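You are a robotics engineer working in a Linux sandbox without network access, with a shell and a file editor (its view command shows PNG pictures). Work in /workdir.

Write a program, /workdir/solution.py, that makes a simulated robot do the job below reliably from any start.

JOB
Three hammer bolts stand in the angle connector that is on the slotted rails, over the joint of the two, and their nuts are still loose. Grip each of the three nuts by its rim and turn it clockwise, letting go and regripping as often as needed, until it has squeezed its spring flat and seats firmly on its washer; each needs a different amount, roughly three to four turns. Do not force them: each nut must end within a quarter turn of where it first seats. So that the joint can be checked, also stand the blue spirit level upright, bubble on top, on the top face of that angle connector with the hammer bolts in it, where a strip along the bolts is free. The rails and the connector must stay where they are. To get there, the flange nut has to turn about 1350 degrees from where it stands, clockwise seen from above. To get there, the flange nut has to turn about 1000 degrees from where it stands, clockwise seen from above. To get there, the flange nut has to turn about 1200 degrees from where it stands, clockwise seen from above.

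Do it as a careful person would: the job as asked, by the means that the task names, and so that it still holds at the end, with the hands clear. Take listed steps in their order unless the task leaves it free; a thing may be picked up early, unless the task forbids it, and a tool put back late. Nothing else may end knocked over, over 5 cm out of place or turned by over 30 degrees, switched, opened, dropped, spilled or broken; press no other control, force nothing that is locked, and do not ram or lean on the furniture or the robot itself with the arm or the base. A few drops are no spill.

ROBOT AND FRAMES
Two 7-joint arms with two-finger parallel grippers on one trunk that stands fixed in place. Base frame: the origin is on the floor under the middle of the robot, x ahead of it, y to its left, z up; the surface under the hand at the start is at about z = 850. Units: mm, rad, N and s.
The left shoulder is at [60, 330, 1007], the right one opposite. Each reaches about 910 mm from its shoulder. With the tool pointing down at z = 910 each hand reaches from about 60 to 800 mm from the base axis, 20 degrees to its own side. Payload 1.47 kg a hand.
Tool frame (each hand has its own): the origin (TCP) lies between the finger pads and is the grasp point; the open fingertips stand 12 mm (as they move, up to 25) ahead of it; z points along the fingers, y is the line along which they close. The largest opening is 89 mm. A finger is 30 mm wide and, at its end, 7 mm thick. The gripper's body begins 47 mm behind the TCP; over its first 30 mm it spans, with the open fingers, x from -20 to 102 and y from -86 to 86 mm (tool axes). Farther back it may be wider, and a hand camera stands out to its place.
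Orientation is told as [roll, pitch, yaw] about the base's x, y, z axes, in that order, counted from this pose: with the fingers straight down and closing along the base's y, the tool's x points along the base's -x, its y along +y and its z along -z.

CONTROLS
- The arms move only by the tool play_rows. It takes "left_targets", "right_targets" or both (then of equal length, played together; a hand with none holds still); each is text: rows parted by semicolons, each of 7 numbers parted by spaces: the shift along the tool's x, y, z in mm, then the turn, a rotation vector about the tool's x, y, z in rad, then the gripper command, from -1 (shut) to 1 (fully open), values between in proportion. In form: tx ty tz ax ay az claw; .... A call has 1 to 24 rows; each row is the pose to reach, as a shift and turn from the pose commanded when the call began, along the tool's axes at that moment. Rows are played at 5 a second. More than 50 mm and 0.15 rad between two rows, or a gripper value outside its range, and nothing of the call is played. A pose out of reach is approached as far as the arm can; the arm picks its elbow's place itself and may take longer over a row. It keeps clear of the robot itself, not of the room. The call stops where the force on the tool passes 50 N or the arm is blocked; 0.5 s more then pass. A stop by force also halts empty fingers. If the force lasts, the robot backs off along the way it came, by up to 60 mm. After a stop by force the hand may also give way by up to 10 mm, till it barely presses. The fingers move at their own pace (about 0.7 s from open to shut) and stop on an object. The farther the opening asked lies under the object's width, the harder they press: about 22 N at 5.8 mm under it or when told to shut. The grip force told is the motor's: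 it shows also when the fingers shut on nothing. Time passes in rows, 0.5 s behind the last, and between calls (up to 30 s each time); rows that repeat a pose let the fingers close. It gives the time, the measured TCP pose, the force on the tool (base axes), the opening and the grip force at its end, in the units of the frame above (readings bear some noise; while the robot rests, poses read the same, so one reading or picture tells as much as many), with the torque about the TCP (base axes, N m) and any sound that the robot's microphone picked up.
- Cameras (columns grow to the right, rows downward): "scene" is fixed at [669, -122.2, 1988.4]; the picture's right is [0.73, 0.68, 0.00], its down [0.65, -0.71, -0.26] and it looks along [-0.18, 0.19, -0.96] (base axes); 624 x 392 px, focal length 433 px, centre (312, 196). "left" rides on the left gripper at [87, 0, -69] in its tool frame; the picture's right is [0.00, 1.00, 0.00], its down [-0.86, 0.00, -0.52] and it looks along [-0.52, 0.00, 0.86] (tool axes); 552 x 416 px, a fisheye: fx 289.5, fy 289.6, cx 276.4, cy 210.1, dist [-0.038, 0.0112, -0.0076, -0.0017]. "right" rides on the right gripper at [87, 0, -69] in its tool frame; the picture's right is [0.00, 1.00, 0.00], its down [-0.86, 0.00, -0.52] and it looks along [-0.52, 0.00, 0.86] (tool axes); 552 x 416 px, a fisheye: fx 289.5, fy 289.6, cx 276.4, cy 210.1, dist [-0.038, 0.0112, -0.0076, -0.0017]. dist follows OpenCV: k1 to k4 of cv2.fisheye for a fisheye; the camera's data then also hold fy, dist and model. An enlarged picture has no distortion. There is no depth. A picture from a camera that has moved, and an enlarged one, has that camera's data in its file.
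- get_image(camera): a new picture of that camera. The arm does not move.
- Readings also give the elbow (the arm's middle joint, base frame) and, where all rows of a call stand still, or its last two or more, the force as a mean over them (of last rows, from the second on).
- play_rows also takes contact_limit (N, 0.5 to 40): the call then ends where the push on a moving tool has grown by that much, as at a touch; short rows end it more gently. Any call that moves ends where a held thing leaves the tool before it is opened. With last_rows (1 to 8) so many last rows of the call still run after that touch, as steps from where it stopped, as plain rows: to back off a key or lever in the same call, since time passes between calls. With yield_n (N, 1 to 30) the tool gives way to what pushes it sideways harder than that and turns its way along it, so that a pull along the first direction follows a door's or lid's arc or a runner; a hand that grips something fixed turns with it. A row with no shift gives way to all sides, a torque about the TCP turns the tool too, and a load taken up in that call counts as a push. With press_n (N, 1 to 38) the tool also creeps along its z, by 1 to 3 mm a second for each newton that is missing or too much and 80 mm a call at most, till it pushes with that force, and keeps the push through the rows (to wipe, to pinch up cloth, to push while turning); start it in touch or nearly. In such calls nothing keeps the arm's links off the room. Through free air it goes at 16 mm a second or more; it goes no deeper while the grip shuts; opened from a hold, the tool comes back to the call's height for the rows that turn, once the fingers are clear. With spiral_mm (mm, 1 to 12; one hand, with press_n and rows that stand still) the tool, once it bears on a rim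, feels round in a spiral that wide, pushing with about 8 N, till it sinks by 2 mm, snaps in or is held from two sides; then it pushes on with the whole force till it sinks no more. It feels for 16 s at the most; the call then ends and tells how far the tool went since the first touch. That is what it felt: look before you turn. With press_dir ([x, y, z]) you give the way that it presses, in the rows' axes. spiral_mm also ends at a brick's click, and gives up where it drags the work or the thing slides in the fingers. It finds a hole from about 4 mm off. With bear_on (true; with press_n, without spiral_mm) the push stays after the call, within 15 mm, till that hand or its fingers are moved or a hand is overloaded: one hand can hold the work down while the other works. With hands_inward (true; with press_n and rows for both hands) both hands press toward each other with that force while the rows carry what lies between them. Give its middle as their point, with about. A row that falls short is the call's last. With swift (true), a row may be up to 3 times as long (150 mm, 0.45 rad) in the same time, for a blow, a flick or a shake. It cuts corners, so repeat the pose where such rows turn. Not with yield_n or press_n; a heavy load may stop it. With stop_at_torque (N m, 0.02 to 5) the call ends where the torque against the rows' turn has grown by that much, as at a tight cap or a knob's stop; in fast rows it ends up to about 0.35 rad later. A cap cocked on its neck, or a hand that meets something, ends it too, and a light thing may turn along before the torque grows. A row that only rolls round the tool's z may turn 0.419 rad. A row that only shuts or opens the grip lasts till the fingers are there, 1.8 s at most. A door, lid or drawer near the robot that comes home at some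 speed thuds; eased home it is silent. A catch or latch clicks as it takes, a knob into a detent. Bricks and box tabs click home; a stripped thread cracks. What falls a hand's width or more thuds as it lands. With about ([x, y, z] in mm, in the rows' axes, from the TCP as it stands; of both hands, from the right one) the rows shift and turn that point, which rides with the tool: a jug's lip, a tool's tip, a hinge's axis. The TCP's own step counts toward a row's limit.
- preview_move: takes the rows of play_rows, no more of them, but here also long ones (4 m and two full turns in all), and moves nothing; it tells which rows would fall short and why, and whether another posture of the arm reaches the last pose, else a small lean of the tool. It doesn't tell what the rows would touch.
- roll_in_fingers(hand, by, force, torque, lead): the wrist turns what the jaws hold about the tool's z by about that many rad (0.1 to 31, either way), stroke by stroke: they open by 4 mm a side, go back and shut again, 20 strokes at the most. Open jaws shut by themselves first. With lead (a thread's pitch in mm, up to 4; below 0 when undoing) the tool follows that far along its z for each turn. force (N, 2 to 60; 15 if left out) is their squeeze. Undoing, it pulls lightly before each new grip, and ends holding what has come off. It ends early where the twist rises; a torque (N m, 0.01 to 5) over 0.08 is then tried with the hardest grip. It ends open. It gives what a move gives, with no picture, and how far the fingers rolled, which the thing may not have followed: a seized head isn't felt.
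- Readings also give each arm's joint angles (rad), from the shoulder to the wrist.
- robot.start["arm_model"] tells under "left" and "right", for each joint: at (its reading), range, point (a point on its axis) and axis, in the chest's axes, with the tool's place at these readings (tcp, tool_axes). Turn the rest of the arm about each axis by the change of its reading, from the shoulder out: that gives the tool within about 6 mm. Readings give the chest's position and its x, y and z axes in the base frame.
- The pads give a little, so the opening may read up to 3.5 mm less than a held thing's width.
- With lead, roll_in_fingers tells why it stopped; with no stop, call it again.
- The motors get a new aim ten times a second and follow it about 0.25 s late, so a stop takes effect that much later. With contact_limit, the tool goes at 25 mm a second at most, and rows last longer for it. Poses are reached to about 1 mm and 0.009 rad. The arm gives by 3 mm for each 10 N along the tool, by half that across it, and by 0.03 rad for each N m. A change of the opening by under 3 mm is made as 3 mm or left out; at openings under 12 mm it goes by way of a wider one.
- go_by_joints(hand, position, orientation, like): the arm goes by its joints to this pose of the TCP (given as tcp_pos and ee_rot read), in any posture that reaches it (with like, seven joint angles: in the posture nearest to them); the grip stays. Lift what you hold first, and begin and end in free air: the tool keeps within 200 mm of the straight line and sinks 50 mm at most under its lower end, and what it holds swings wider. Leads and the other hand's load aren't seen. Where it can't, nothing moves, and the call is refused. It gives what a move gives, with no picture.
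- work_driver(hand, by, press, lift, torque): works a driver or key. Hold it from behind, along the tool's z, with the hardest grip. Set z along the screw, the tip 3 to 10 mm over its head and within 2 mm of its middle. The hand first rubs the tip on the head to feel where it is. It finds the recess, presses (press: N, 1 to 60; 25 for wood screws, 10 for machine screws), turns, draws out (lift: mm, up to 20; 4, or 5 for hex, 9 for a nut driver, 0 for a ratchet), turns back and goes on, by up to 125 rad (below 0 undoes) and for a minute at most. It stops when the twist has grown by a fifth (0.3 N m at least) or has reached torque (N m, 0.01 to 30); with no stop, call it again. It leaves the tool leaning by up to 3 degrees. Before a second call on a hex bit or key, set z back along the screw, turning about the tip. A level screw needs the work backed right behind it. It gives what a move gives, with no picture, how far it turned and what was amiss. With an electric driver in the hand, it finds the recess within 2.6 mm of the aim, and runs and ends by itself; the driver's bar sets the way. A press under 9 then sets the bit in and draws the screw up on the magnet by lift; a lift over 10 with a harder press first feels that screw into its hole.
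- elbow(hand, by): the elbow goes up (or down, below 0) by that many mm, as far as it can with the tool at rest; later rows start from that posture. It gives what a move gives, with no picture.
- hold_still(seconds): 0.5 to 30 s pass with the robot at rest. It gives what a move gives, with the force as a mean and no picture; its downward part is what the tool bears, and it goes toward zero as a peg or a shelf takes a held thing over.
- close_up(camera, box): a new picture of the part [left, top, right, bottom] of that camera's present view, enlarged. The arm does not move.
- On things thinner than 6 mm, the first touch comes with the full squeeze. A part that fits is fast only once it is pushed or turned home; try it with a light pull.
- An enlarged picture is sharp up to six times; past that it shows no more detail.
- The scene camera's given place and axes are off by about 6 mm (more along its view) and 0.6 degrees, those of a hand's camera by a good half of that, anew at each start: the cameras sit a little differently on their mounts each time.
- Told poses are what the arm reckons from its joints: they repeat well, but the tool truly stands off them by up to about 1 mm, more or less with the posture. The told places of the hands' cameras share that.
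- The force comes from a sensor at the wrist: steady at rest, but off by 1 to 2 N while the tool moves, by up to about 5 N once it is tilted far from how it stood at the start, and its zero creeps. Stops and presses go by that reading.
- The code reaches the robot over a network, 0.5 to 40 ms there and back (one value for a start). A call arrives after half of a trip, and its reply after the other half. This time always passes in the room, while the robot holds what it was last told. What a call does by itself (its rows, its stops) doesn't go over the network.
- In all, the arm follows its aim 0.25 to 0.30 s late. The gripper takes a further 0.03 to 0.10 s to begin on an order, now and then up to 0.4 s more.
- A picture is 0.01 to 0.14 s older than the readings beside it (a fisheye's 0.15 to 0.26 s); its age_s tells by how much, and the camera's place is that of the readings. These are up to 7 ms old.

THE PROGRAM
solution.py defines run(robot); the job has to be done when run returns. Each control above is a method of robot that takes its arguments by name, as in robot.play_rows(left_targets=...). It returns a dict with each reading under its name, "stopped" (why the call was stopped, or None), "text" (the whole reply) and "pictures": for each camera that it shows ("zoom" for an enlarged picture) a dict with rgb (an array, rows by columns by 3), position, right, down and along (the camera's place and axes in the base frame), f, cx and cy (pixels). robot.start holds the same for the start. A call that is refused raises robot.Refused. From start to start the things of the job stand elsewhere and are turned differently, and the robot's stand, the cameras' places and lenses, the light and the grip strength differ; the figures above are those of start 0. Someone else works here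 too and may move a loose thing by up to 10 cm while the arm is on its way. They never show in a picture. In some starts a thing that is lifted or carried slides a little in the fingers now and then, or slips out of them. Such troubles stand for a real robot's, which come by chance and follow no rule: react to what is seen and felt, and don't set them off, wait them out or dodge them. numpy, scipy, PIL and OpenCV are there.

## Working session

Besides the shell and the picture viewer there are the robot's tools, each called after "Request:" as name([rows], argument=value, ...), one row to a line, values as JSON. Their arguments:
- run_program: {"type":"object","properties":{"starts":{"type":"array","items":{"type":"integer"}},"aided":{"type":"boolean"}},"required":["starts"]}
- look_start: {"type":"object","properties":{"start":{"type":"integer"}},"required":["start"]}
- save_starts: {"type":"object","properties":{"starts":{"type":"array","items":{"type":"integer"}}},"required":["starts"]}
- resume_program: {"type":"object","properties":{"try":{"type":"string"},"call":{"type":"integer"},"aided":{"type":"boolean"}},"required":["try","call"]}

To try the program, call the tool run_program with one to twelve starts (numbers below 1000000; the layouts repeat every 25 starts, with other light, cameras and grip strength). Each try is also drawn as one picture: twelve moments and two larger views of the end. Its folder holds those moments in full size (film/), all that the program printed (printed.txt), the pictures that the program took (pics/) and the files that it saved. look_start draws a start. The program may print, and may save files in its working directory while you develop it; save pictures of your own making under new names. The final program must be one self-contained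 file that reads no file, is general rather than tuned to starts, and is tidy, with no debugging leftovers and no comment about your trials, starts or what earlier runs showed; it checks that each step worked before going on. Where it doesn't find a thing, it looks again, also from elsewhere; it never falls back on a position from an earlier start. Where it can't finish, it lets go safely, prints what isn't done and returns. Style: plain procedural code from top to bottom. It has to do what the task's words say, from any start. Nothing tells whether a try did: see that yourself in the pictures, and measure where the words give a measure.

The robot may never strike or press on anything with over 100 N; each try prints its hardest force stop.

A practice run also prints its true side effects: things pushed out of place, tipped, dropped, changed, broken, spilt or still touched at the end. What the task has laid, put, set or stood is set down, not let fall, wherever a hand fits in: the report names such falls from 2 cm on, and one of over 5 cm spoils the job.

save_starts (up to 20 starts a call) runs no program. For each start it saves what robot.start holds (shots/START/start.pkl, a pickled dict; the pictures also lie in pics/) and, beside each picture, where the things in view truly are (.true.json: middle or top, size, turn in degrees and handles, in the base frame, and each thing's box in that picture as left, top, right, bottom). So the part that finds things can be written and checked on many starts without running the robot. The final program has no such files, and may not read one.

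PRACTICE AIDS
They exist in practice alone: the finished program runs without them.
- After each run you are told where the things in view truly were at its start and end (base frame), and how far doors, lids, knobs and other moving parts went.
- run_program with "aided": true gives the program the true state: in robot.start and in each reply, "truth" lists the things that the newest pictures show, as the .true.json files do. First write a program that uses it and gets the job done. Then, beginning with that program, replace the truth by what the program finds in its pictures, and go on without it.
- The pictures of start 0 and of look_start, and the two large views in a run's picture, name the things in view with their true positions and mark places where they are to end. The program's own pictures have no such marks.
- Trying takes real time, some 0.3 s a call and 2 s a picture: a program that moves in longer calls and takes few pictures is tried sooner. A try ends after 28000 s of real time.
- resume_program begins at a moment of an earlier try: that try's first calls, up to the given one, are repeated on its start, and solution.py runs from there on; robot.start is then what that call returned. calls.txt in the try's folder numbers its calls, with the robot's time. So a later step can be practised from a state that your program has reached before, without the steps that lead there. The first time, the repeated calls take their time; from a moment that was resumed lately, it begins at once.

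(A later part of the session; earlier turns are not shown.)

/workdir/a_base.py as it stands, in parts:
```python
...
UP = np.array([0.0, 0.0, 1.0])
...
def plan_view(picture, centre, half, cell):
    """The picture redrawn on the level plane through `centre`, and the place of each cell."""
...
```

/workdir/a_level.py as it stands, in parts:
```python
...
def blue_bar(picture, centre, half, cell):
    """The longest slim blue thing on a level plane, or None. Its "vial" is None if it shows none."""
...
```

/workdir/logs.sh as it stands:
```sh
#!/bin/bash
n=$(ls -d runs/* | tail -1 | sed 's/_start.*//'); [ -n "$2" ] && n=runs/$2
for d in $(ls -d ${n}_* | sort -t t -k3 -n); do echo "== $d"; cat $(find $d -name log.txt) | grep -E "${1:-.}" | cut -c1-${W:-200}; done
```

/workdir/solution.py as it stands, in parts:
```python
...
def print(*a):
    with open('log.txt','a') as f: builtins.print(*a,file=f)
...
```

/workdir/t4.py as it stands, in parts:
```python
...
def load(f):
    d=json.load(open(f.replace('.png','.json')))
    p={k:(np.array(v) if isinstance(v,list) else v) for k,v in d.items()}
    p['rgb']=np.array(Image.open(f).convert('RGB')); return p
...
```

View /workdir/runs/026_start231/film.png

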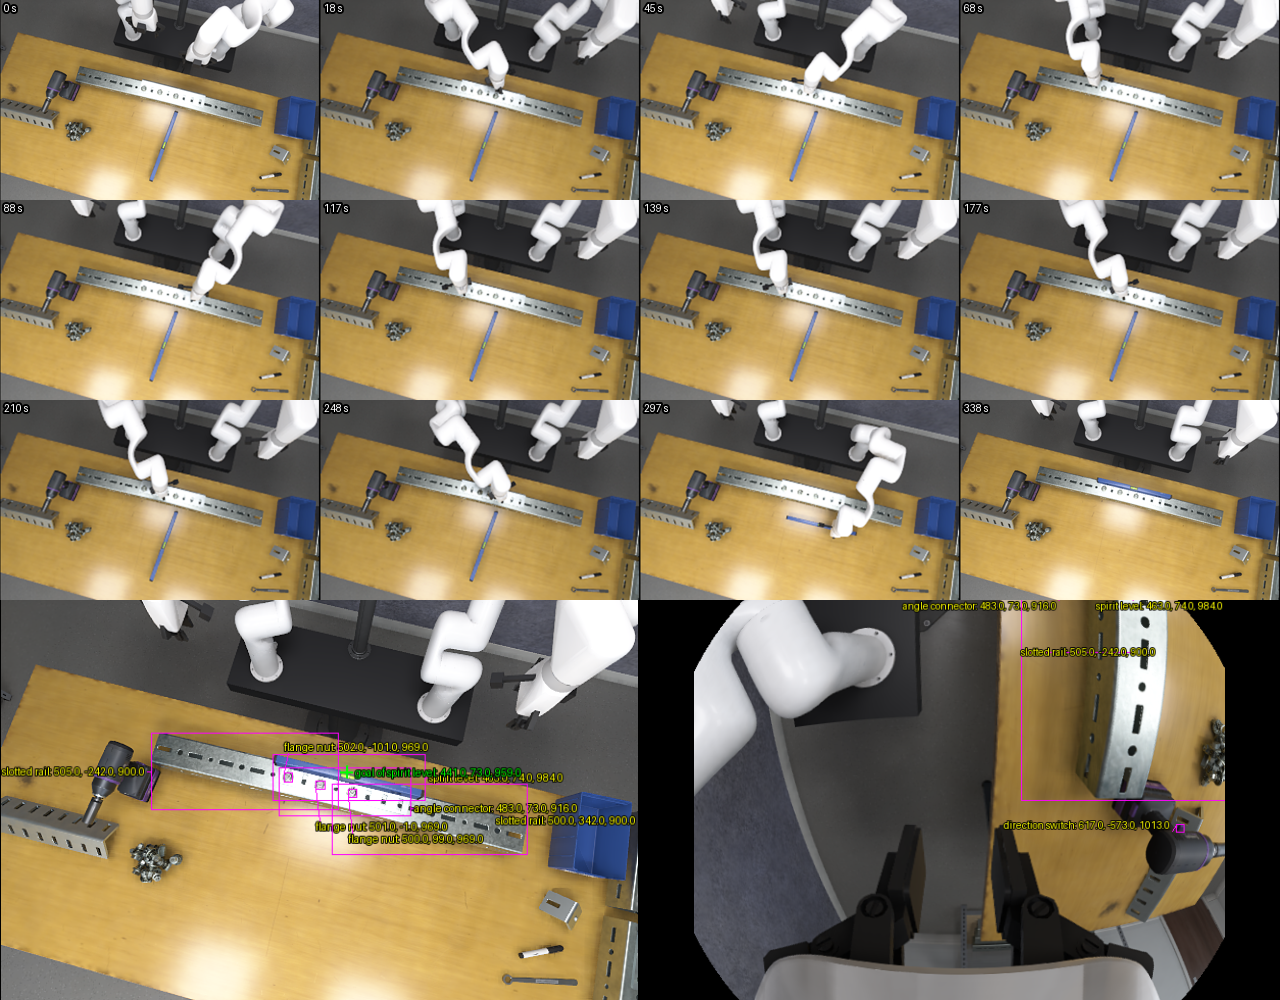

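```bash
cd /workdir && cat a_run2.py a_drop.py steps.py; cat a_base.py a_nuts.py a_level.py a_run2.py a_drop.py dev.py > solution.py; python -c "import solution"
```

```text
def tl(r): return [t for t in r['truth'] if t['name']=='spirit level'][0]
_ex=examine_level
def examine_level(robot,rail,level):
    out=_ex(robot,rail,level)
    print('EXAM', level['centre'].round(), '->', out and (out['centre'].round(), round(np.degrees(bearing(out['way'])),1), round(out['width'],1), out['lying'], out['vial'] is not None))
    return out
def run(robot):
    for hand in SIDE:
        near=np.array([0,0,0,0,0,easy_yaw(hand,robot.start[hand+'_tcp_pos']) if robot.start['time_s']>0 else 0])
        aim[hand] = {'pose': measured(robot.start, hand, near), 'gap': OPEN}
        mount[hand] = np.zeros(3)
    T=robot.start.get('truth') or robot.get_image(camera='scene')['truth']
    C=np.array([t for t in T if t['name']=='angle connector'][0]['centre'],float)
    along=unit(np.radians(90.9))
    rail={'strip':np.array([C[0]-21,C[1],957.5]),'along':along,'across':np.cross(along,UP),'bolts':C+[17.3,-75,56]}
    if robot.start['time_s']==0:
        for hand,d in (('right',[19,-175,56]),('left',[16,25,56])):
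            print('CAL',hand,centre_on_nut(robot,hand,C+d)-(C+d),mount[hand].round(1))
    try:
        stand_level(robot,rail); print('DONE')
    except NotDone as e: print('NOTDONE',e)
    for hand in SIDE: park(robot,hand)

# ---- dev: let the level fall once over the rail
_carry=carry; fault={'n':1}
def carry(robot,hand,place=None,yaw=None,roll=0.0):
    rng=fault.setdefault('rng',np.random.default_rng(int(abs(robot.start['pictures']['scene']['position'][0])*1000)))
    if fault['n'] and sys._getframe(1).f_code.co_name=='bring_to_strip':
        fault['n']-=1
        a=aim[hand]['pose'][:3].copy(); g=np.array(place,float); u=(g-a)/np.linalg.norm(g-a)
        d=rng.uniform(-50,70)
        if d>0: p=g-d*u; q=g-max(0,d-60)*u
        else: move(robot,hand,g,step=30); p=g+(d+10)*UP; q=p-5*UP
        move(robot,hand,p,step=30)
        move(robot,hand,q,gap=26,step=25)
        r=move(robot,hand,rest=5)
        print('DROPPED at',p.round(),'goal',g.round(),[(t['centre'],t['yaw'],t['tilt']) for t in robot.get_image(camera='scene')['truth'] if t['name']=='spirit level'])
        return False
    return _carry(robot,hand,place,yaw,roll)
_pb=put_back
def put_back(robot,hand,place):
    if aim[hand]['gap']==0: _pb(robot,hand,place)
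import sys,glob,re
# condensed view: one line per change of step, with the level's true pose
pat=sys.argv[1]
for d in sorted(glob.glob('runs/'+pat)):
    print('==',d); last=None
    for l in open(d+'/log.txt'):
        l=l.rstrip()
        if not l.startswith('  .'):
            print('   ',re.sub(r'np\.\w+\(|array\(|\)','',l)[:170]); continue
        m=re.match(r'  \. ([\d.]+) (\S+) ([lr]) p (.*?) r (.*?) F (.*?) T (.*?) o (\S+) \[.*?\] \[(.*?)\] ?(.*)',l)
        if not m: continue
        t,tag,h,p,r,F,T,o,L,st=m.groups()
        tag=tag.replace('stand_level/','').replace('bring_to_strip/','B/')
        big=max(abs(float(x)) for x in F.split())>7
        if any(k in tag for k in('park','examine','spot')) and not st and not big: continue
        key='/'.join(tag.split('/')[:2]) if tag.startswith('B/') else tag.split('/')[0]
        if key!=last or st or big: print('  ',t,tag,h,'p',p,'F',F,'o',o,L,st[15:60])
        last=key
```

Request:
run_program(starts=[301,304,307,313,319,322,323,324], aided=true)

```text
start 301: the program ran to its end; ended at 158 s after 95 calls; force stops 0; side effects: none; picture: runs/027_start301/film.png
truly, at the start (base frame, mm): flange nut middle [453.0, -152.0, 975.0], turned to 700.0 degrees (shut 0.0, open 2051.0); flange nut middle [451.0, -52.0, 974.0], turned to 1050.0 degrees (shut 0.0, open 2051.0); flange nut middle [450.0, 48.0, 975.0], turned to 850.0 degrees (shut 0.0, open 2051.0); spirit level middle [714.0, -64.0, 876.0], turned 45.0 degrees; angle connector middle [434.0, 23.0, 916.0], turned 90.0 degrees; sprung washer middle [453.0, -152.0, 961.0], slid to 8.0 (shut 0.0, open 18.0); hammer bolt middle [453.0, -152.0, 965.0], turned 91.0 degrees; sprung washer middle [451.0, -52.0, 961.0], slid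 to 8.0 (shut 0.0, open 18.0); hammer bolt middle [451.0, -52.0, 965.0], turned 91.0 degrees; sprung washer middle [450.0, 48.0, 961.0], slid to 8.0 (shut 0.0, open 18.0); hammer bolt middle [450.0, 48.0, 965.0], turned 90.0 degrees; slotted rail middle [455.0, -292.0, 900.0], turned 91.0 degrees; slotted rail middle [450.0, 291.0, 900.0], turned 90.0 degrees
truly, at the end (base frame, mm): flange nut middle [453.0, -152.0, 975.0], turned to 700.0 degrees (shut 0.0, open 2051.0); flange nut middle [451.0, -52.0, 974.0], turned to 1050.0 degrees (shut 0.0, open 2051.0); flange nut middle [449.0, 48.0, 975.0], turned to 850.0 degrees (shut 0.0, open 2051.0); spirit level middle [413.0, 23.0, 984.0], turned -89.0 degrees; angle connector middle [434.0, 23.0, 916.0], turned 90.0 degrees; slotted rail middle [450.0, 291.0, 900.0], turned 90.0 degrees; slotted rail middle [455.0, -292.0, 900.0], turned 91.0 degrees; sprung washer middle [453.0, -152.0, 961.0], slid to 8.0 (shut 0.0, open 18.0); hammer bolt middle [453.0, -152.0, 965.0], turned 91.0 degrees; direction switch middle [567.0, -623.0, 1013.0], slid to 5.0 (shut -5.0, open 5.0); impact wrench middle [577.0, -629.0, 993.0], turned -95.0 degrees
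truly, parts that move: flange nut turns from 0 (shut) to 2051 (open) degrees: 700 at the start, 700 to 700 on the way, 700 at the end; flange nut turns from 0 (shut) to 2051 (open) degrees: 1050 at the start, 1050 to 1050 on the way, 1050 at the end; flange nut turns from 0 (shut) to 2051 (open) degrees: 850 at the start, 850 to 850 on the way, 850 at the end; sprung washer slides from 0 (shut) to 18 (open) mm: 8 at the start, -0 to 8.1 on the way, 8 at the end; flange nut turns from 0 (shut) to 3703 (open) degrees: -0 at the start, -0 to -0 on the way, -0 at the end; direction switch slides from -5 (shut) to 5 (open) mm: 5 at the start, 5 to 5 on the way, 5 at the end; flange nut turns from 0 (shut) to 2051 (open) degrees: 850 at the start, 850 to 850 on the way, 850 at the end

start 304: the program ran to its end; ended at 108 s after 73 calls; force stops 0; side effects: none; picture: runs/027_start304/film.png
truly, at the start (base frame, mm): flange nut middle [503.0, -202.0, 975.0], turned to 700.0 degrees (shut 0.0, open 2051.0); flange nut middle [501.0, -102.0, 974.0], turned to 1050.0 degrees (shut 0.0, open 2051.0); flange nut middle [500.0, -2.0, 975.0], turned to 850.0 degrees (shut 0.0, open 2051.0); spirit level middle [833.0, 91.0, 876.0], turned 117.0 degrees; angle connector middle [484.0, -27.0, 916.0], turned 90.0 degrees; sprung washer middle [500.0, -2.0, 961.0], slid to 8.0 (shut 0.0, open 18.0); hammer bolt middle [500.0, -2.0, 965.0], turned 90.0 degrees; sprung washer middle [501.0, -102.0, 961.0], slid to 8.0 (shut 0.0, open 18.0); hammer bolt middle [501.0, -102.0, 965.0], turned 91.0 degrees; sprung washer middle [503.0, -202.0, 961.0], slid to 8.0 (shut 0.0, open 18.0); hammer bolt middle [503.0, -202.0, 965.0], turned 91.0 degrees
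truly, at the end (base frame, mm): flange nut middle [503.0, -202.0, 975.0], turned to 700.0 degrees (shut 0.0, open 2051.0); flange nut middle [501.0, -102.0, 974.0], turned to 1050.0 degrees (shut 0.0, open 2051.0); flange nut middle [500.0, -2.0, 975.0], turned to 850.0 degrees (shut 0.0, open 2051.0); spirit level middle [464.0, -28.0, 984.0], turned 91.0 degrees; angle connector middle [484.0, -27.0, 916.0], turned 90.0 degrees; slotted rail middle [505.0, -342.0, 900.0], turned 91.0 degrees; sprung washer middle [503.0, -202.0, 961.0], slid to 8.0 (shut 0.0, open 18.0); hammer bolt middle [503.0, -202.0, 965.0], turned 91.0 degrees; slotted rail middle [500.0, 241.0, 900.0], turned 90.0 degrees
truly, parts that move: flange nut turns from 0 (shut) to 2051 (open) degrees: 700 at the start, 700 to 700 on the way, 700 at the end; flange nut turns from 0 (shut) to 2051 (open) degrees: 1050 at the start, 1050 to 1050 on the way, 1050 at the end; flange nut turns from 0 (shut) to 2051 (open) degrees: 850 at the start, 850 to 850 on the way, 850 at the end; sprung washer slides from 0 (shut) to 18 (open) mm: 8 at the start, 8 to 8 on the way, 8 at the end; direction switch slides from -5 (shut) to 5 (open) mm: 5 at the start, 5 to 5 on the way, 5 at the end; flange nut turns from 0 (shut) to 3703 (open) degrees: -0 at the start, -0 to -0 on the way, -0 at the end; pack release key slides from 0 (shut) to 4 (open) mm: -0 at the start, -0 to -0 on the way, -0 at the end

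start 307: the program ran to its end; ended at 107 s after 69 calls; force stops 0; side effects: none; picture: runs/027_start307/film.png
truly, at the start (base frame, mm): flange nut middle [503.0, -102.0, 975.0], turned to 700.0 degrees (shut 0.0, open 2051.0); flange nut middle [501.0, -2.0, 974.0], turned to 1050.0 degrees (shut 0.0, open 2051.0); flange nut middle [500.0, 98.0, 975.0], turned to 850.0 degrees (shut 0.0, open 2051.0); spirit level middle [794.0, 110.0, 876.0], turned -33.0 degrees; angle connector middle [484.0, 73.0, 916.0], turned 90.0 degrees; sprung washer middle [503.0, -102.0, 961.0], slid to 8.0 (shut 0.0, open 18.0); hammer bolt middle [503.0, -102.0, 965.0], turned 91.0 degrees; sprung washer middle [501.0, -2.0, 961.0], slid to 8.0 (shut 0.0, open 18.0); hammer bolt middle [501.0, -2.0, 965.0], turned 91.0 degrees; sprung washer middle [500.0, 98.0, 961.0], slid to 8.0 (shut 0.0, open 18.0); hammer bolt middle [500.0, 98.0, 965.0], turned 90.0 degrees; slotted rail middle [505.0, -242.0, 900.0], turned 91.0 degrees; slotted rail middle [500.0, 341.0, 900.0], turned 90.0 degrees
truly, at the end (base frame, mm): flange nut middle [503.0, -102.0, 975.0], turned to 700.0 degrees (shut 0.0, open 2051.0); flange nut middle [502.0, -2.0, 974.0], turned to 1050.0 degrees (shut 0.0, open 2051.0); flange nut middle [501.0, 98.0, 975.0], turned to 850.0 degrees (shut 0.0, open 2051.0); spirit level middle [463.0, 73.0, 984.0], turned -89.0 degrees; angle connector middle [484.0, 73.0, 916.0], turned 90.0 degrees; slotted rail middle [500.0, 341.0, 900.0], turned 90.0 degrees; slotted rail middle [505.0, -242.0, 900.0], turned 91.0 degrees; direction switch middle [616.0, -573.0, 1013.0], slid to 5.0 (shut -5.0, open 5.0)
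truly, parts that move: flange nut turns from 0 (shut) to 2051 (open) degrees: 700 at the start, 700 to 700 on the way, 700 at the end; flange nut turns from 0 (shut) to 2051 (open) degrees: 1050 at the start, 1050 to 1050 on the way, 1050 at the end; flange nut turns from 0 (shut) to 2051 (open) degrees: 850 at the start, 850 to 850 on the way, 850 at the end; sprung washer slides from 0 (shut) to 18 (open) mm: 8 at the start, -0 to 8 on the way, 8 at the end; flange nut turns from 0 (shut) to 3703 (open) degrees: -0 at the start, -0 to -0 on the way, -0 at the end; direction switch slides from -5 (shut) to 5 (open) mm: 5 at the start, 5 to 5 on the way, 5 at the end; flange nut turns from 0 (shut) to 2051 (open) degrees: 1050 at the start, 1050 to 1050 on the way, 1050 at the end; flange nut turns from 0 (shut) to 2051 (open) degrees: 850 at the start, 850 to 850 on the way, 850 at the end

start 313: the program ran to its end; ended at 111 s after 66 calls; force stops 0; side effects: none; picture: runs/027_start313/film.png
truly, at the start (base frame, mm): flange nut middle [403.0, -52.0, 975.0], turned to 700.0 degrees (shut 0.0, open 2051.0); flange nut middle [401.0, 48.0, 974.0], turned to 1050.0 degrees (shut 0.0, open 2051.0); flange nut middle [400.0, 148.0, 975.0], turned to 850.0 degrees (shut 0.0, open 2051.0); spirit level middle [599.0, 272.0, 876.0], turned -64.0 degrees; angle connector middle [384.0, 123.0, 916.0], turned 90.0 degrees; sprung washer middle [403.0, -52.0, 961.0], slid to 8.0 (shut 0.0, open 18.0); hammer bolt middle [403.0, -52.0, 965.0], turned 91.0 degrees; sprung washer middle [401.0, 48.0, 961.0], slid to 8.0 (shut 0.0, open 18.0); hammer bolt middle [401.0, 48.0, 965.0], turned 91.0 degrees; sprung washer middle [400.0, 148.0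, 961.0], slid to 8.0 (shut 0.0, open 18.0); hammer bolt middle [400.0, 148.0, 965.0], turned 90.0 degrees; slotted rail middle [405.0, -192.0, 900.0], turned 91.0 degrees
truly, at the end (base frame, mm): flange nut middle [403.0, -52.0, 975.0], turned to 700.0 degrees (shut 0.0, open 2051.0); flange nut middle [401.0, 48.0, 974.0], turned to 1050.0 degrees (shut 0.0, open 2051.0); flange nut middle [399.0, 148.0, 975.0], turned to 850.0 degrees (shut 0.0, open 2051.0); spirit level middle [363.0, 123.0, 984.0], turned -89.0 degrees; angle connector middle [384.0, 123.0, 916.0], turned 90.0 degrees; direction switch middle [516.0, -523.0, 1013.0], slid to 5.0 (shut -5.0, open 5.0); slotted rail middle [400.0, 391.0, 900.0], turned 90.0 degrees; impact wrench middle [527.0, -529.0, 993.0], turned -95.0 degrees; pack release key middle [472.0, -524.0, 921.0], slid to -0.0 (shut 0.0, open 4.0); sprung washer middle [399.0, 148.0, 961.0], slid to 8.0 (shut 0.0, open 18.0); hammer bolt middle [399.0, 148.0, 965.0], turned 90.0 degrees; slotted rail middle [405.0, -192.0, 900.0], turned 91.0 degrees; deep socket middle [639.0, -539.0, 1045.0], turned to -0.0 degrees (shut 0.0, open 360.0); battery pack middle [524.0, -529.0, 888.0], turned -95.0 degrees
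truly, parts that move: flange nut turns from 0 (shut) to 2051 (open) degrees: 700 at the start, 700 to 700 on the way, 700 at the end; flange nut turns from 0 (shut) to 2051 (open) degrees: 1050 at the start, 1050 to 1050 on the way, 1050 at the end; flange nut turns from 0 (shut) to 2051 (open) degrees: 850 at the start, 850 to 850 on the way, 850 at the end; sprung washer slides from 0 (shut) to 18 (open) mm: 8 at the start, -0 to 8 on the way, 8 at the end; flange nut turns from 0 (shut) to 3703 (open) degrees: -0 at the start, -0 to -0 on the way, -0 at the end; direction switch slides from -5 (shut) to 5 (open) mm: 5 at the start, 5 to 5 on the way, 5 at the end; wrench trigger slides from 0 (shut) to 8 (open) mm: -0 at the start, -0 to -0 on the way, -0 at the end; pack release key slides from 0 (shut) to 4 (open) mm: -0 at the start, -0 to -0 on the way, -0 at the end

start 319: the program ran to its end; ended at 108 s after 68 calls; force stops 0; side effects: none; picture: runs/027_start319/film.png
truly, at the start (base frame, mm): flange nut middle [453.0, -102.0, 975.0], turned to 700.0 degrees (shut 0.0, open 2051.0); flange nut middle [451.0, -2.0, 974.0], turned to 1050.0 degrees (shut 0.0, open 2051.0); flange nut middle [450.0, 98.0, 975.0], turned to 850.0 degrees (shut 0.0, open 2051.0); spirit level middle [796.0, 33.0, 876.0], turned 141.0 degrees; angle connector middle [434.0, 73.0, 916.0], turned 90.0 degrees; sprung washer middle [453.0, -102.0, 961.0], slid to 8.0 (shut 0.0, open 18.0); hammer bolt middle [453.0, -102.0, 965.0], turned 91.0 degrees; sprung washer middle [451.0, -2.0, 961.0], slid to 8.0 (shut 0.0, open 18.0); hammer bolt middle [451.0, -2.0, 965.0], turned 91.0 degrees; sprung washer middle [450.0, 98.0, 961.0], slid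 to 8.0 (shut 0.0, open 18.0); hammer bolt middle [450.0, 98.0, 965.0], turned 90.0 degrees; slotted rail middle [455.0, -242.0, 900.0], turned 91.0 degrees
truly, at the end (base frame, mm): flange nut middle [453.0, -102.0, 975.0], turned to 700.0 degrees (shut 0.0, open 2051.0); flange nut middle [451.0, -2.0, 974.0], turned to 1050.0 degrees (shut 0.0, open 2051.0); flange nut middle [450.0, 98.0, 975.0], turned to 850.0 degrees (shut 0.0, open 2051.0); spirit level middle [413.0, 71.0, 984.0], turned 91.0 degrees; angle connector middle [434.0, 73.0, 916.0], turned 90.0 degrees; slotted rail middle [450.0, 341.0, 900.0], turned 90.0 degrees; direction switch middle [566.0, -573.0, 1013.0], slid to 5.0 (shut -5.0, open 5.0); impact wrench middle [577.0, -579.0, 993.0], turned -95.0 degrees; slotted rail middle [455.0, -242.0, 900.0], turned 91.0 degrees; pack release key middle [522.0, -574.0, 921.0], slid to -0.0 (shut 0.0, open 4.0)
truly, parts that move: flange nut turns from 0 (shut) to 2051 (open) degrees: 700 at the start, 700 to 700 on the way, 700 at the end; flange nut turns from 0 (shut) to 2051 (open) degrees: 1050 at the start, 1050 to 1050 on the way, 1050 at the end; flange nut turns from 0 (shut) to 2051 (open) degrees: 850 at the start, 850 to 850 on the way, 850 at the end; sprung washer slides from 0 (shut) to 18 (open) mm: 8 at the start, -0 to 8 on the way, 8 at the end; flange nut turns from 0 (shut) to 3703 (open) degrees: -0 at the start, -0 to -0 on the way, -0 at the end; direction switch slides from -5 (shut) to 5 (open) mm: 5 at the start, 5 to 5 on the way, 5 at the end; pack release key slides from 0 (shut) to 4 (open) mm: -0 at the start, -0 to -0 on the way, -0 at the end

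start 322: the program ran to its end; ended at 107 s after 73 calls; force stops 0; side effects: none; picture: runs/027_start322/film.png
truly, at the start (base frame, mm): flange nut middle [453.0, -52.0, 975.0], turned to 700.0 degrees (shut 0.0, open 2051.0); flange nut middle [451.0, 48.0, 974.0], turned to 1050.0 degrees (shut 0.0, open 2051.0); flange nut middle [450.0, 148.0, 975.0], turned to 850.0 degrees (shut 0.0, open 2051.0); spirit level middle [639.0, -35.0, 876.0], turned 117.0 degrees; angle connector middle [434.0, 123.0, 916.0], turned 90.0 degrees; sprung washer middle [453.0, -52.0, 961.0], slid to 8.0 (shut 0.0, open 18.0); hammer bolt middle [453.0, -52.0, 965.0], turned 91.0 degrees; sprung washer middle [451.0, 48.0, 961.0], slid to 8.0 (shut 0.0, open 18.0); hammer bolt middle [451.0, 48.0, 965.0], turned 91.0 degrees; sprung washer middle [450.0, 148.0, 961.0], slid to 8.0 (shut 0.0, open 18.0); hammer bolt middle [450.0, 148.0, 965.0], turned 90.0 degrees; slotted rail middle [455.0, -192.0, 900.0], turned 91.0 degrees
truly, at the end (base frame, mm): flange nut middle [453.0, -52.0, 975.0], turned to 700.0 degrees (shut 0.0, open 2051.0); flange nut middle [451.0, 48.0, 974.0], turned to 1050.0 degrees (shut 0.0, open 2051.0); flange nut middle [450.0, 148.0, 975.0], turned to 850.0 degrees (shut 0.0, open 2051.0); spirit level middle [415.0, 123.0, 984.0], turned 91.0 degrees; angle connector middle [434.0, 123.0, 916.0], turned 90.0 degrees; slotted rail middle [450.0, 391.0, 900.0], turned 90.0 degrees; direction switch middle [567.0, -523.0, 1013.0], slid to 5.0 (shut -5.0, open 5.0); impact wrench middle [577.0, -529.0, 993.0], turned -95.0 degrees; pack release key middle [522.0, -524.0, 921.0], slid to -0.0 (shut 0.0, open 4.0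); sprung washer middle [450.0, 148.0, 961.0], slid to 8.0 (shut 0.0, open 18.0); hammer bolt middle [450.0, 148.0, 965.0], turned 90.0 degrees; slotted rail middle [455.0, -192.0, 900.0], turned 91.0 degrees
truly, parts that move: flange nut turns from 0 (shut) to 2051 (open) degrees: 700 at the start, 700 to 700 on the way, 700 at the end; flange nut turns from 0 (shut) to 2051 (open) degrees: 1050 at the start, 1050 to 1050 on the way, 1050 at the end; flange nut turns from 0 (shut) to 2051 (open) degrees: 850 at the start, 850 to 850 on the way, 850 at the end; sprung washer slides from 0 (shut) to 18 (open) mm: 8 at the start, -0 to 8 on the way, 8 at the end; flange nut turns from 0 (shut) to 3703 (open) degrees: -0 at the start, -0 to -0 on the way, -0 at the end; direction switch slides from -5 (shut) to 5 (open) mm: 5 at the start, 5 to 5 on the way, 5 at the end; pack release key slides from 0 (shut) to 4 (open) mm: -0 at the start, -0 to -0 on the way, -0 at the end; wrench trigger slides from 0 (shut) to 8 (open) mm: -0 at the start, -0 to -0 on the way, -0 at the end

start 323: the program ran to its end; ended at 218 s after 130 calls; force stops 0; side effects: none; picture: runs/027_start323/film.png
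truly, at the start (base frame, mm): flange nut middle [453.0, -102.0, 975.0], turned to 700.0 degrees (shut 0.0, open 2051.0); flange nut middle [451.0, -2.0, 974.0], turned to 1050.0 degrees (shut 0.0, open 2051.0); flange nut middle [450.0, 98.0, 975.0], turned to 850.0 degrees (shut 0.0, open 2051.0); spirit level middle [747.0, 35.0, 876.0], turned -163.0 degrees; angle connector middle [434.0, 73.0, 916.0], turned 90.0 degrees; sprung washer middle [453.0, -102.0, 961.0], slid to 8.0 (shut 0.0, open 18.0); hammer bolt middle [453.0, -102.0, 965.0], turned 91.0 degrees; sprung washer middle [450.0, 98.0, 961.0], slid to 8.0 (shut 0.0, open 18.0); hammer bolt middle [450.0, 98.0, 965.0], turned 90.0 degrees; sprung washer middle [451.0, -2.0, 961.0], slid to 8.0 (shut 0.0, open 18.0); hammer bolt middle [451.0, -2.0, 965.0], turned 91.0 degrees; slotted rail middle [455.0, -242.0, 900.0], turned 91.0 degrees
truly, at the end (base frame, mm): flange nut middle [453.0, -102.0, 975.0], turned to 700.0 degrees (shut 0.0, open 2051.0); flange nut middle [451.0, -2.0, 974.0], turned to 1050.0 degrees (shut 0.0, open 2051.0); flange nut middle [450.0, 98.0, 975.0], turned to 850.0 degrees (shut 0.0, open 2051.0); spirit level middle [413.0, 73.0, 984.0], turned -89.0 degrees; angle connector middle [434.0, 73.0, 916.0], turned 90.0 degrees; slotted rail middle [450.0, 341.0, 900.0], turned 90.0 degrees; direction switch middle [566.0, -573.0, 1013.0], slid to 5.0 (shut -5.0, open 5.0); impact wrench middle [577.0, -579.0, 993.0], turned -95.0 degrees; slotted rail middle [455.0, -242.0, 900.0], turned 91.0 degrees; pack release key middle [522.0, -574.0, 921.0], slid to -0.0 (shut 0.0, open 4.0)
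truly, parts that move: flange nut turns from 0 (shut) to 2051 (open) degrees: 700 at the start, 700 to 700 on the way, 700 at the end; flange nut turns from 0 (shut) to 2051 (open) degrees: 1050 at the start, 1050 to 1050 on the way, 1050 at the end; flange nut turns from 0 (shut) to 2051 (open) degrees: 850 at the start, 850 to 850 on the way, 850 at the end; sprung washer slides from 0 (shut) to 18 (open) mm: 8 at the start, 8 to 8 on the way, 8 at the end; flange nut turns from 0 (shut) to 3703 (open) degrees: -0 at the start, -0 to -0 on the way, -0 at the end; direction switch slides from -5 (shut) to 5 (open) mm: 5 at the start, 5 to 5 on the way, 5 at the end; wrench trigger slides from 0 (shut) to 8 (open) mm: -0 at the start, -0 to -0 on the way, -0 at the end; pack release key slides from 0 (shut) to 4 (open) mm: -0 at the start, -0 to -0 on the way, -0 at the end

start 324: the program ran to its end; ended at 186 s after 173 calls; force stops 0; side effects: spirit level tipped; spirit level was dropped, not set down; picture: runs/027_start324/film.png
truly, at the start (base frame, mm): flange nut middle [453.0, -52.0, 975.0], turned to 700.0 degrees (shut 0.0, open 2051.0); flange nut middle [451.0, 48.0, 974.0], turned to 1050.0 degrees (shut 0.0, open 2051.0); flange nut middle [450.0, 148.0, 975.0], turned to 850.0 degrees (shut 0.0, open 2051.0); spirit level middle [599.0, -46.0, 876.0], turned 98.0 degrees; angle connector middle [434.0, 123.0, 916.0], turned 90.0 degrees; sprung washer middle [453.0, -52.0, 961.0], slid to 8.0 (shut 0.0, open 18.0); hammer bolt middle [453.0, -52.0, 965.0], turned 91.0 degrees; sprung washer middle [451.0, 48.0, 961.0], slid to 8.0 (shut 0.0, open 18.0); hammer bolt middle [451.0, 48.0, 965.0], turned 91.0 degrees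; sprung washer middle [450.0, 148.0, 961.0], slid to 8.0 (shut 0.0, open 18.0); hammer bolt middle [450.0, 148.0, 965.0], turned 90.0 degrees; slotted rail middle [455.0, -192.0, 900.0], turned 91.0 degrees
truly, at the end (base frame, mm): flange nut middle [453.0, -52.0, 975.0], turned to 700.0 degrees (shut 0.0, open 2051.0); flange nut middle [451.0, 48.0, 974.0], turned to 1050.0 degrees (shut 0.0, open 2051.0); flange nut middle [449.0, 148.0, 975.0], turned to 850.0 degrees (shut 0.0, open 2051.0); spirit level middle [304.0, 84.0, 876.0], turned 92.0 degrees; angle connector middle [434.0, 123.0, 916.0], turned 90.0 degrees; slotted rail middle [450.0, 391.0, 900.0], turned 90.0 degrees; direction switch middle [566.0, -523.0, 1013.0], slid to 5.0 (shut -5.0, open 5.0); impact wrench middle [577.0, -529.0, 993.0], turned -95.0 degrees; pack release key middle [522.0, -524.0, 921.0], slid to -0.0 (shut 0.0, open 4.0); sprung washer middle [449.0, 148.0, 961.0], slid to 8.0 (shut 0.0, open 18.0); hammer bolt middle [449.0, 148.0, 965.0], turned 90.0 degrees; slotted rail middle [455.0, -192.0, 900.0], turned 91.0 degrees
truly, parts that move: flange nut turns from 0 (shut) to 2051 (open) degrees: 700 at the start, 700 to 700 on the way, 700 at the end; flange nut turns from 0 (shut) to 2051 (open) degrees: 1050 at the start, 1050 to 1050 on the way, 1050 at the end; flange nut turns from 0 (shut) to 2051 (open) degrees: 850 at the start, 850 to 850 on the way, 850 at the end; sprung washer slides from 0 (shut) to 18 (open) mm: 8 at the start, -0 to 8 on the way, 8 at the end; flange nut turns from 0 (shut) to 3703 (open) degrees: -0 at the start, -0 to -0 on the way, -0 at the end; pack release key slides from 0 (shut) to 4 (open) mm: -0 at the start, -0 to -0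 on the way, -0 at the end; flange nut turns from 0 (shut) to 2051 (open) degrees: 850 at the start, 850 to 850 on the way, 850 at the end; direction switch slides from -5 (shut) to 5 (open) mm: 5 at the start, 5 to 5 on the way, 5 at the end
```

```bash
cd /workdir && W=200 ./logs.sh '^(DROPPED|DONE|NOTDONE)' ; for d in runs/027_*; do echo $d $(grep -oE '(hand_over|draw_from_rail|pull_near)' $d/log.txt | uniq | tr '\n' ' ') short=$(grep -c short $d/log.txt); done
```

```text
== runs/027_start301
DROPPED at [ 454.    2. 1067.] goal [ 413.   23. 1070.] [([450.0, 4.0, 1017.0], 91.0, 0)]
DONE
== runs/027_start304
DROPPED at [ 463.  -27. 1045.] goal [ 463.  -27. 1070.] [([464.0, -26.0, 984.0], 91.0, 0)]
DONE
== runs/027_start307
DROPPED at [ 480.   82. 1069.] goal [ 463.   73. 1070.] [([463.0, 78.0, 984.0], -92.0, 0)]
DONE
== runs/027_start313
DROPPED at [ 401.  147. 1068.] goal [ 363.  123. 1070.] [([252.0, 156.0, 861.0], -95.0, 90)]
DONE
== runs/027_start319
DROPPED at [ 413.   73. 1055.] goal [ 413.   73. 1070.] [([414.0, 72.0, 984.0], 91.0, 0)]
DONE
== runs/027_start322
DROPPED at [ 413.  123. 1065.] goal [ 413.  123. 1070.] [([413.0, 126.0, 984.0], 91.0, 0)]
DONE
== runs/027_start323
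DROPPED at [ 434.   76. 1069.] goal [ 413.   73. 1070.] [([298.0, 83.0, 861.0], -93.0, 90)]
DONE
== runs/027_start324
DROPPED at [ 444.   95. 1068.] goal [ 413.  123. 1070.] [([304.0, 84.0, 876.0], 92.0, 180)]
NOTDONE the spirit level does not stand on the connector
runs/027_start301 pull_near hand_over short=0
runs/027_start304 pull_near short=0
runs/027_start307 pull_near short=0
runs/027_start313 hand_over short=0
runs/027_start319 pull_near short=0
runs/027_start322 short=0
runs/027_start323 pull_near hand_over draw_from_rail hand_over short=0
runs/027_start324 short=0
```

```bash
cd /workdir && python - <<'EOF'
s=open('build.sh').read()
print(s)
EOF
./build.sh && cat -s solution.py | wc -l; python - <<'EOF'
import re,ast
s=open('/workdir/solution.py').read()
t=ast.parse(s)
names=[n.targets[0].id for n in t.body if isinstance(n,ast.Assign)]+[n.name for n in t.body if isinstance(n,(ast.FunctionDef,ast.ClassDef))]
print('unused:',[n for n in names if len(re.findall(r'\b%s\b'%n,s))<2])
print('long:',[(i+1,len(l)) for i,l in enumerate(s.split('\n')) if len(l)>116])
print('triple blanks:',[s[:m.start()].count('\n')+1 for m in re.finditer(r'\n\n\n\n',s)])
for f in ast.walk(t):
    if isinstance(f,ast.FunctionDef):
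        used={n.id for n in ast.walk(f) if isinstance(n,ast.Name) and isinstance(n.ctx,ast.Load)}
        st={n.id for n in ast.walk(f) if isinstance(n,ast.Name) and isinstance(n.ctx,ast.Store)}|{a.arg for a in f.args.args}
        if st-used-{'_'}: print(f.name,st-used)
print(re.findall(r'open\(|print\(.*|truth',s))
EOF
grep -n -B3 -A3 '^# -----' solution.py | head -80
```

```text
#!/bin/bash
cd /workdir; { cat a_base.py; printf '\n\n# ---------------------------------------------------------------- finding the nuts\n'; cat a_nuts.py; printf '\n'; cat a_level.py a_run.py; [ "$1" = dev ] && cat dev.py; } > solution.py; python -c "import solution"; wc -l solution.py

651 solution.py
602
unused: []
long: [(651, 117)]
triple blanks: [183, 329]
["print('Stopped:', trouble)", "print('Not done: ' + '; '.join(to_do) if to_do else 'The nuts are seated and the level stands on the connector.')"]
46-    """A step that could not be finished."""
47-
48-
49:# ---------------------------------------------------------------- moving
50-
51-def wrap(angle):
52-    return (angle + np.pi) % (2 * np.pi) - np.pi
--
152-    return move(robot, hand, place, yaw, gap, rest=1)
153-
154-
155:# ---------------------------------------------------------------- seeing
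156-
157-def project(picture, points):
158-    """Column and row at which the points show in the picture."""
--
184-
185-
186-
187:# ---------------------------------------------------------------- finding the nuts
188-
189-def ring_score(view, cell, inner, outer):
190-    """For each cell, how well the edges between the two radii run in circles round it (up to 1)."""
--
255-    raise NotDone('the three nuts were not found')
256-
257-
258:# ---------------------------------------------------------------- the connector
259-
260-def feel_height(robot, place, along, lowest):
261-    """Height of the face under `place`, felt with shut fingers; None if it lies under `lowest`."""
--
290-    return {'strip': strip, 'along': along, 'across': across, 'bolts': nuts.mean(0)}
291-
292-
293:# ---------------------------------------------------------------- the nuts
294-
295-def seat_nut(robot, hand, nut, face_z):
296-    """Turn a nut clockwise, half a turn to a grip, until it seats. Tells if it did.
--
330-
331-
332-
333:# ---------------------------------------------------------------- finding the level
334-
335-def blue_bar(picture, centre, half, cell):
336-    """The longest slim blue thing on a level plane, or None. Its "vial" is None if it shows none."""
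--
428-    return None
429-
430-
431:# ---------------------------------------------------------------- handling the level
432-
433-def grip_level(robot, hand, level, point, yaw):
434-    """Grip the level across, from above. Tells if it is between the fingers."""
--
615-    raise NotDone('the spirit level does not stand on the connector')
616-
617-
618:# ---------------------------------------------------------------- the job
619-
620-def let_go(robot, hand):
621-    """Lower whatever the hand still holds until it is borne, and take the hand away."""
```

```bash
cd /workdir && python - <<'EOF'
import re
for f in ('a_base.py','a_nuts.py'):
    s=open(f).read().rstrip('\n')+'\n'; open(f,'w').write(s)
s=open('a_run.py').read()
s=s.replace("""    print('Not done: ' + '; '.join(to_do) if to_do else 'The nuts are seated and the level stands on the connector.')
""","""    if to_do:
        print('Not done:', '; '.join(to_do))
    else:
        print('The nuts are seated and the level stands on the connector.')
""")
open('a_run.py','w').write(s)
EOF
./build.sh; grep -c . solution.py; python - <<'EOF'
import re
s=open('/workdir/solution.py').read()
print([s[:m.start()].count('\n')+1 for m in re.finditer(r'\n\n\n\n',s)])
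EOF
head -20 t4.py; ls runs/026_start218/pics | tail -14; cat runs/026_start218/pics/$(ls runs/026_start218/pics | grep json | tail -1)
```

```text
652 solution.py
543
[]
import json,sys,numpy as np
from PIL import Image
exec(open('a_base.py').read()); exec(open('a_level.py').read())
def load(f):
    d=json.load(open(f.replace('.png','.json')))
    p={k:(np.array(v) if isinstance(v,list) else v) for k,v in d.items()}
    p['rgb']=np.array(Image.open(f).convert('RGB')); return p
if __name__=='__main__':
    rows=[]
    for f,c in [('runs/017_start2/pics/045_left.png',[363,73,1010]),('runs/017_start2/pics/050_left.png',[349,73,1010]),('runs/017_start3/pics/046_left.png',[413,173,1010])]:
        p=load(f); view,grid=plan_view(p,c,(60,170),1.0)
        r,g,b=np.moveaxis(view,2,0); s=(b-np.maximum(r,g))/(b+25)
        rows.append(np.hstack([view,np.dstack([np.clip(s*600,0,255)]*3),np.dstack([(s>0.12)*255]*3)]))
    Image.fromarray(np.vstack(rows).astype('u1')).resize((341*3*3//2,121*3*3//2)).save('view/m.png')
197_scene.json
197_scene.png
199_left.json
199_left.png
211_scene.json
211_scene.png
213_left.json
213_left.png
228_scene.json
228_scene.png
230_left.json
230_left.png
250_left.json
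250_left.png
{"position": [436.1, 110.8, 1232.6], "right": [-0.5019, -0.865, -0.0005], "down": [-0.7423, 0.4304, 0.5136], "along": [-0.444, 0.2581, -0.858], "f": 289.5, "cx": 276.4, "cy": 210.1, "fy": 289.6, "dist": [-0.038, 0.0112, -0.0076, -0.0017], "model": "fisheye", "age_s": 0.257}
```

```bash
cd /workdir && cat > t5.py <<'EOF'
import glob,os,re
from t4 import *
tiles=[]
for d in sorted(glob.glob('runs/019_*')+glob.glob('runs/022_*')+glob.glob('runs/026_*')):
    pics=sorted(glob.glob(d+'/pics/*.png')); 
    k=[i for i,f in enumerate(pics) if 'scene' in f and i>3]
    if not k: continue
    out=[]
    for f,z in ((pics[k[-1]+1],902),(pics[-1],1010)):
        p=load(f); c=np.array([*p['position'][:2],z]); 
        bar=blue_bar(p,c,(170,170),1.0)
        if bar is None or bar['vial'] is None: out.append('NONE'); continue
        view,grid=plan_view(p,bar['vial'],(35,35),1.0); r,g,b=np.moveaxis(view,2,0)
        glass=ndimage.binary_opening((g>r+4)&(g>1.25*b+10))
        lab,n=ndimage.label(glass); m=lab==np.argmax(np.bincount(lab.ravel())[1:])+1
        out.append('n=%d len=%.0f w=%.0f g-r=%.0f g-1.25b=%.0f'%(m.sum(),np.ptp(grid[m]@bar['way'])+1,bar['width'],np.median((g-r)[m]),np.median((g-1.25*b)[m])))
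        tiles.append(view)
    print(d[5:],*out,sep=' | ')
while len(tiles)%12: tiles.append(tiles[0]*0)
Image.fromarray(np.vstack([np.hstack(tiles[i:i+12]) for i in range(0,len(tiles),12)]).astype('u1')).save('view/m.png')
EOF
python t5.py
```

```text
019_start119 | n=404 len=41 w=26 g-r=22 g-1.25b=86 | n=387 len=40 w=24 g-r=21 g-1.25b=80
019_start120 | n=397 len=40 w=24 g-r=25 g-1.25b=70 | n=383 len=39 w=24 g-r=29 g-1.25b=74
019_start121 | n=398 len=41 w=22 g-r=24 g-1.25b=101 | n=392 len=39 w=25 g-r=23 g-1.25b=80
019_start122 | n=372 len=39 w=22 g-r=15 g-1.25b=88 | n=394 len=40 w=24 g-r=19 g-1.25b=75
019_start123 | n=398 len=40 w=25 g-r=27 g-1.25b=83 | n=386 len=40 w=24 g-r=28 g-1.25b=81
019_start124 | n=396 len=41 w=22 g-r=22 g-1.25b=84 | n=374 len=41 w=24 g-r=31 g-1.25b=77
022_start200 | n=384 len=39 w=25 g-r=27 g-1.25b=62 | n=376 len=39 w=25 g-r=29 g-1.25b=67
022_start201 | n=399 len=39 w=24 g-r=27 g-1.25b=86 | n=408 len=41 w=24 g-r=24 g-1.25b=78
022_start202 | n=356 len=39 w=21 g-r=12 g-1.25b=85 | n=363 len=39 w=22 g-r=14 g-1.25b=80
022_start203 | n=311 len=40 w=23 g-r=20 g-1.25b=75 | n=333 len=40 w=26 g-r=22 g-1.25b=66
022_start204 | n=374 len=39 w=22 g-r=17 g-1.25b=90 | n=384 len=40 w=24 g-r=30 g-1.25b=81
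022_start205 | n=383 len=39 w=24 g-r=21 g-1.25b=79 | n=377 len=39 w=24 g-r=23 g-1.25b=80
022_start206 | n=388 len=39 w=24 g-r=21 g-1.25b=80 | n=381 len=39 w=24 g-r=22 g-1.25b=78
022_start207 | n=399 len=41 w=22 g-r=23 g-1.25b=79 | n=394 len=40 w=23 g-r=24 g-1.25b=79
022_start208 | n=383 len=39 w=23 g-r=26 g-1.25b=94 | n=383 len=39 w=24 g-r=27 g-1.25b=86
022_start209 | n=385 len=40 w=24 g-r=25 g-1.25b=77 | n=385 len=39 w=24 g-r=25 g-1.25b=72
022_start210 | n=384 len=39 w=24 g-r=30 g-1.25b=70 | n=368 len=39 w=24 g-r=31 g-1.25b=68
022_start211 | n=397 len=40 w=25 g-r=36 g-1.25b=84 | n=387 len=41 w=24 g-r=24 g-1.25b=89
026_start212 | n=384 len=41 w=23 g-r=13 g-1.25b=93 | n=387 len=40 w=24 g-r=14 g-1.25b=95
026_start213 | n=385 len=40 w=23 g-r=21 g-1.25b=77 | n=382 len=39 w=24 g-r=22 g-1.25b=72
026_start214 | n=437 len=41 w=25 g-r=24 g-1.25b=77 | n=415 len=41 w=25 g-r=25 g-1.25b=79
026_start215 | n=370 len=39 w=23 g-r=14 g-1.25b=84 | n=356 len=39 w=23 g-r=15 g-1.25b=77
026_start216 | n=399 len=41 w=24 g-r=22 g-1.25b=89 | n=386 len=41 w=24 g-r=22 g-1.25b=92
026_start217 | n=393 len=40 w=27 g-r=34 g-1.25b=79 | n=381 len=40 w=26 g-r=34 g-1.25b=71
026_start218 | n=369 len=40 w=23 g-r=35 g-1.25b=76 | n=366 len=40 w=24 g-r=36 g-1.25b=70
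026_start219 | n=389 len=39 w=24 g-r=24 g-1.25b=81 | n=373 len=39 w=23 g-r=22 g-1.25b=74
026_start220 | n=395 len=40 w=25 g-r=24 g-1.25b=85 | n=375 len=39 w=25 g-r=26 g-1.25b=80
026_start221 | n=401 len=41 w=24 g-r=32 g-1.25b=82 | n=385 len=39 w=25 g-r=35 g-1.25b=70
026_start231 | n=358 len=39 w=23 g-r=25 g-1.25b=86 | n=318 len=39 w=24 g-r=25 g-1.25b=85
026_start232 | n=407 len=41 w=24 g-r=22 g-1.25b=94 | n=408 len=41 w=25 g-r=21 g-1.25b=84
```

View /workdir/view/m.png

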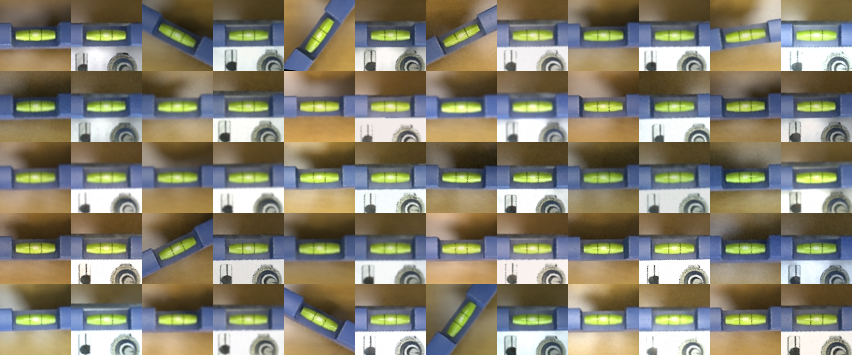

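```bash
cd /workdir && cat > t6.py <<'EOF'
import glob,os,re
from t4 import *
R=[]
for d in sorted(glob.glob('runs/019_*')+glob.glob('runs/022_*')+glob.glob('runs/026_*')):
    pics=sorted(glob.glob(d+'/pics/*.png')); 
    k=[i for i,f in enumerate(pics) if 'scene' in f and i>3]
    p=load(pics[k[-1]+1]); c=np.array([*p['position'][:2],902]); bar=blue_bar(p,c,(170,170),1.0)
    row=[]
    for p,cell,z in ((p,1.0,902),(load(pics[k[-1]]),2.5,890)):
        view,grid=plan_view(p,[*bar['vial'][:2],z],(230,230),cell); r,g,b=np.moveaxis(view,2,0)
        off=grid-bar['vial']; u=off@bar['way']; v=off@np.cross(UP,bar['way'])
        yellow=(g>1.25*b+10)
        ratio=ndimage.grey_opening(np.where(yellow,g/(r+1),0),footprint=ndimage.generate_binary_structure(2,1))
        tab=(abs(u)>45)&(abs(v)<50)&(abs(u)<230)
        vial=(abs(u)<25)&(abs(v)<(8 if cell==1 else 20))&(ratio>0.98)
        row+=[ratio[tab].max(),np.percentile(ratio[vial],25) if vial.any() else 0]
    R.append(row)
R=np.array(R); np.set_printoptions(precision=3,linewidth=200)
for n,c in zip(['hand table max','hand vial p25','scene table max','scene vial p25'],R.T): print(n,np.sort(c))
EOF
python t6.py
```

```text
hand table max [0.797 0.806 0.811 0.817 0.827 0.828 0.829 0.832 0.838 0.842 0.846 0.848 0.848 0.849 0.85  0.852 0.857 0.861 0.861 0.87  0.872 0.873 0.878 0.88  0.882 0.89  0.893 0.898 0.91  0.931]
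hand vial p25 [1.024 1.041 1.046 1.053 1.065 1.072 1.081 1.091 1.093 1.093 1.105 1.109 1.111 1.111 1.112 1.114 1.118 1.123 1.127 1.127 1.129 1.13  1.132 1.146 1.155 1.184 1.192 1.201 1.214 1.217]
scene table max [0.799 0.803 0.809 0.81  0.823 0.828 0.832 0.841 0.844 0.846 0.847 0.848 0.85  0.853 0.865 0.866 0.87  0.88  0.884 0.884 0.886 0.886 0.889 0.893 0.899 0.899 0.904 0.906 0.917 0.918]
scene vial p25 [0.983 1.    1.    1.008 1.016 1.018 1.027 1.033 1.033 1.035 1.037 1.045 1.05  1.051 1.052 1.055 1.058 1.067 1.068 1.068 1.073 1.079 1.083 1.085 1.09  1.091 1.093 1.094 1.11  1.114]
```

```bash
cd /workdir && cp a_level.py a_level_old.py && sed -i 's/(green > red + 4) \&/(green > 0.98 * red) \&/' a_level.py && grep -n "glass =" a_level.py && cat > t7.py <<'EOF'
import glob
from t4 import *
new=blue_bar; ns=dict(globals()); exec(open('a_level_old.py').read(),ns); old=ns['blue_bar']
n=diff=0; worst=0
for d in sorted(sum((glob.glob('runs/%03d_*'%i) for i in (19,20,21,22,26,27)),[])):
    pics=sorted(glob.glob(d+'/pics/*.png')); k=[i for i,f in enumerate(pics) if 'scene' in f and i>3]
    if not k: continue
    for f in pics[k[0]:][:12]:
        p=load(f)
        if 'scene' in f: args=([650,0,875],(450,700),2.5)
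        else: args=(np.array([*p['position'][:2],902 if p['position'][2]<1180 else 1010]),(170,170),1.0)
        a,b=old(p,*args),new(p,*args); n+=1
        if a is None: continue
        if (a['vial'] is None)!=(b['vial'] is None): print(f,'old',a['vial'],'new',b['vial'])
        elif a['vial'] is not None:
            e=np.linalg.norm(a['vial']-b['vial'])
            if e>2.5: print(f,e)
print(n)
EOF
python t7.py
```

```text
9:    glass = ndimage.binary_opening((green > 0.98 * red) & (green > 1.25 * blue + 10))
runs/020_start13/pics/030_left.png 2.985102719559493
runs/020_start13/pics/053_left.png 2.7571452419225873
runs/020_start21/pics/036_scene.png 4.781969804134503
runs/021_start105/pics/028_scene.png old None new [316.46907216 108.19587629 875.        ]
runs/021_start88/pics/027_scene.png old None new [354.2032967  111.12637363 875.        ]
runs/022_start204/pics/195_scene.png old None new [828.94230769 106.10576923 875.        ]
runs/022_start204/pics/210_scene.png old None new [650.61403509 165.74561404 875.        ]
runs/022_start205/pics/195_scene.png old None new [631.96153846  57.11538462 875.        ]
runs/022_start210/pics/194_scene.png old None new [779.15540541 123.00675676 875.        ]
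runs/026_start216/pics/197_scene.png old None new [826.54069767 148.77906977 875.        ]
runs/026_start216/pics/213_scene.png old None new [662.4 170.5 875. ]
runs/026_start218/pics/228_scene.png old None new [576.48734177 126.67721519 875.        ]
runs/027_start301/pics/063_scene.png old None new [449.38271605  -7.40740741 875.        ]
runs/027_start307/pics/059_scene.png old None new [413.70833333  74.91666667 875.        ]
runs/027_start319/pics/020_scene.png old None new [795.13333333  33.43333333 875.        ]
runs/027_start319/pics/036_scene.png old None new [605.88235294  50.51470588 875.        ]
runs/027_start319/pics/059_scene.png old None new [383.26219512  43.59756098 875.        ]
runs/027_start322/pics/020_scene.png 2.695516264068636
runs/027_start322/pics/040_scene.png old None new [623.93939394 -73.90151515 875.        ]
runs/027_start322/pics/063_scene.png old None new [396.32911392 106.20253165 875.        ]
327
```

```bash
cd /workdir && rm a_level_old.py && ./build.sh && grep -c "development harness" solution.py; md5sum solution.py
```

```text
652 solution.py
0
6c5a0514f66da4896d9dee240b948c94  solution.py
```

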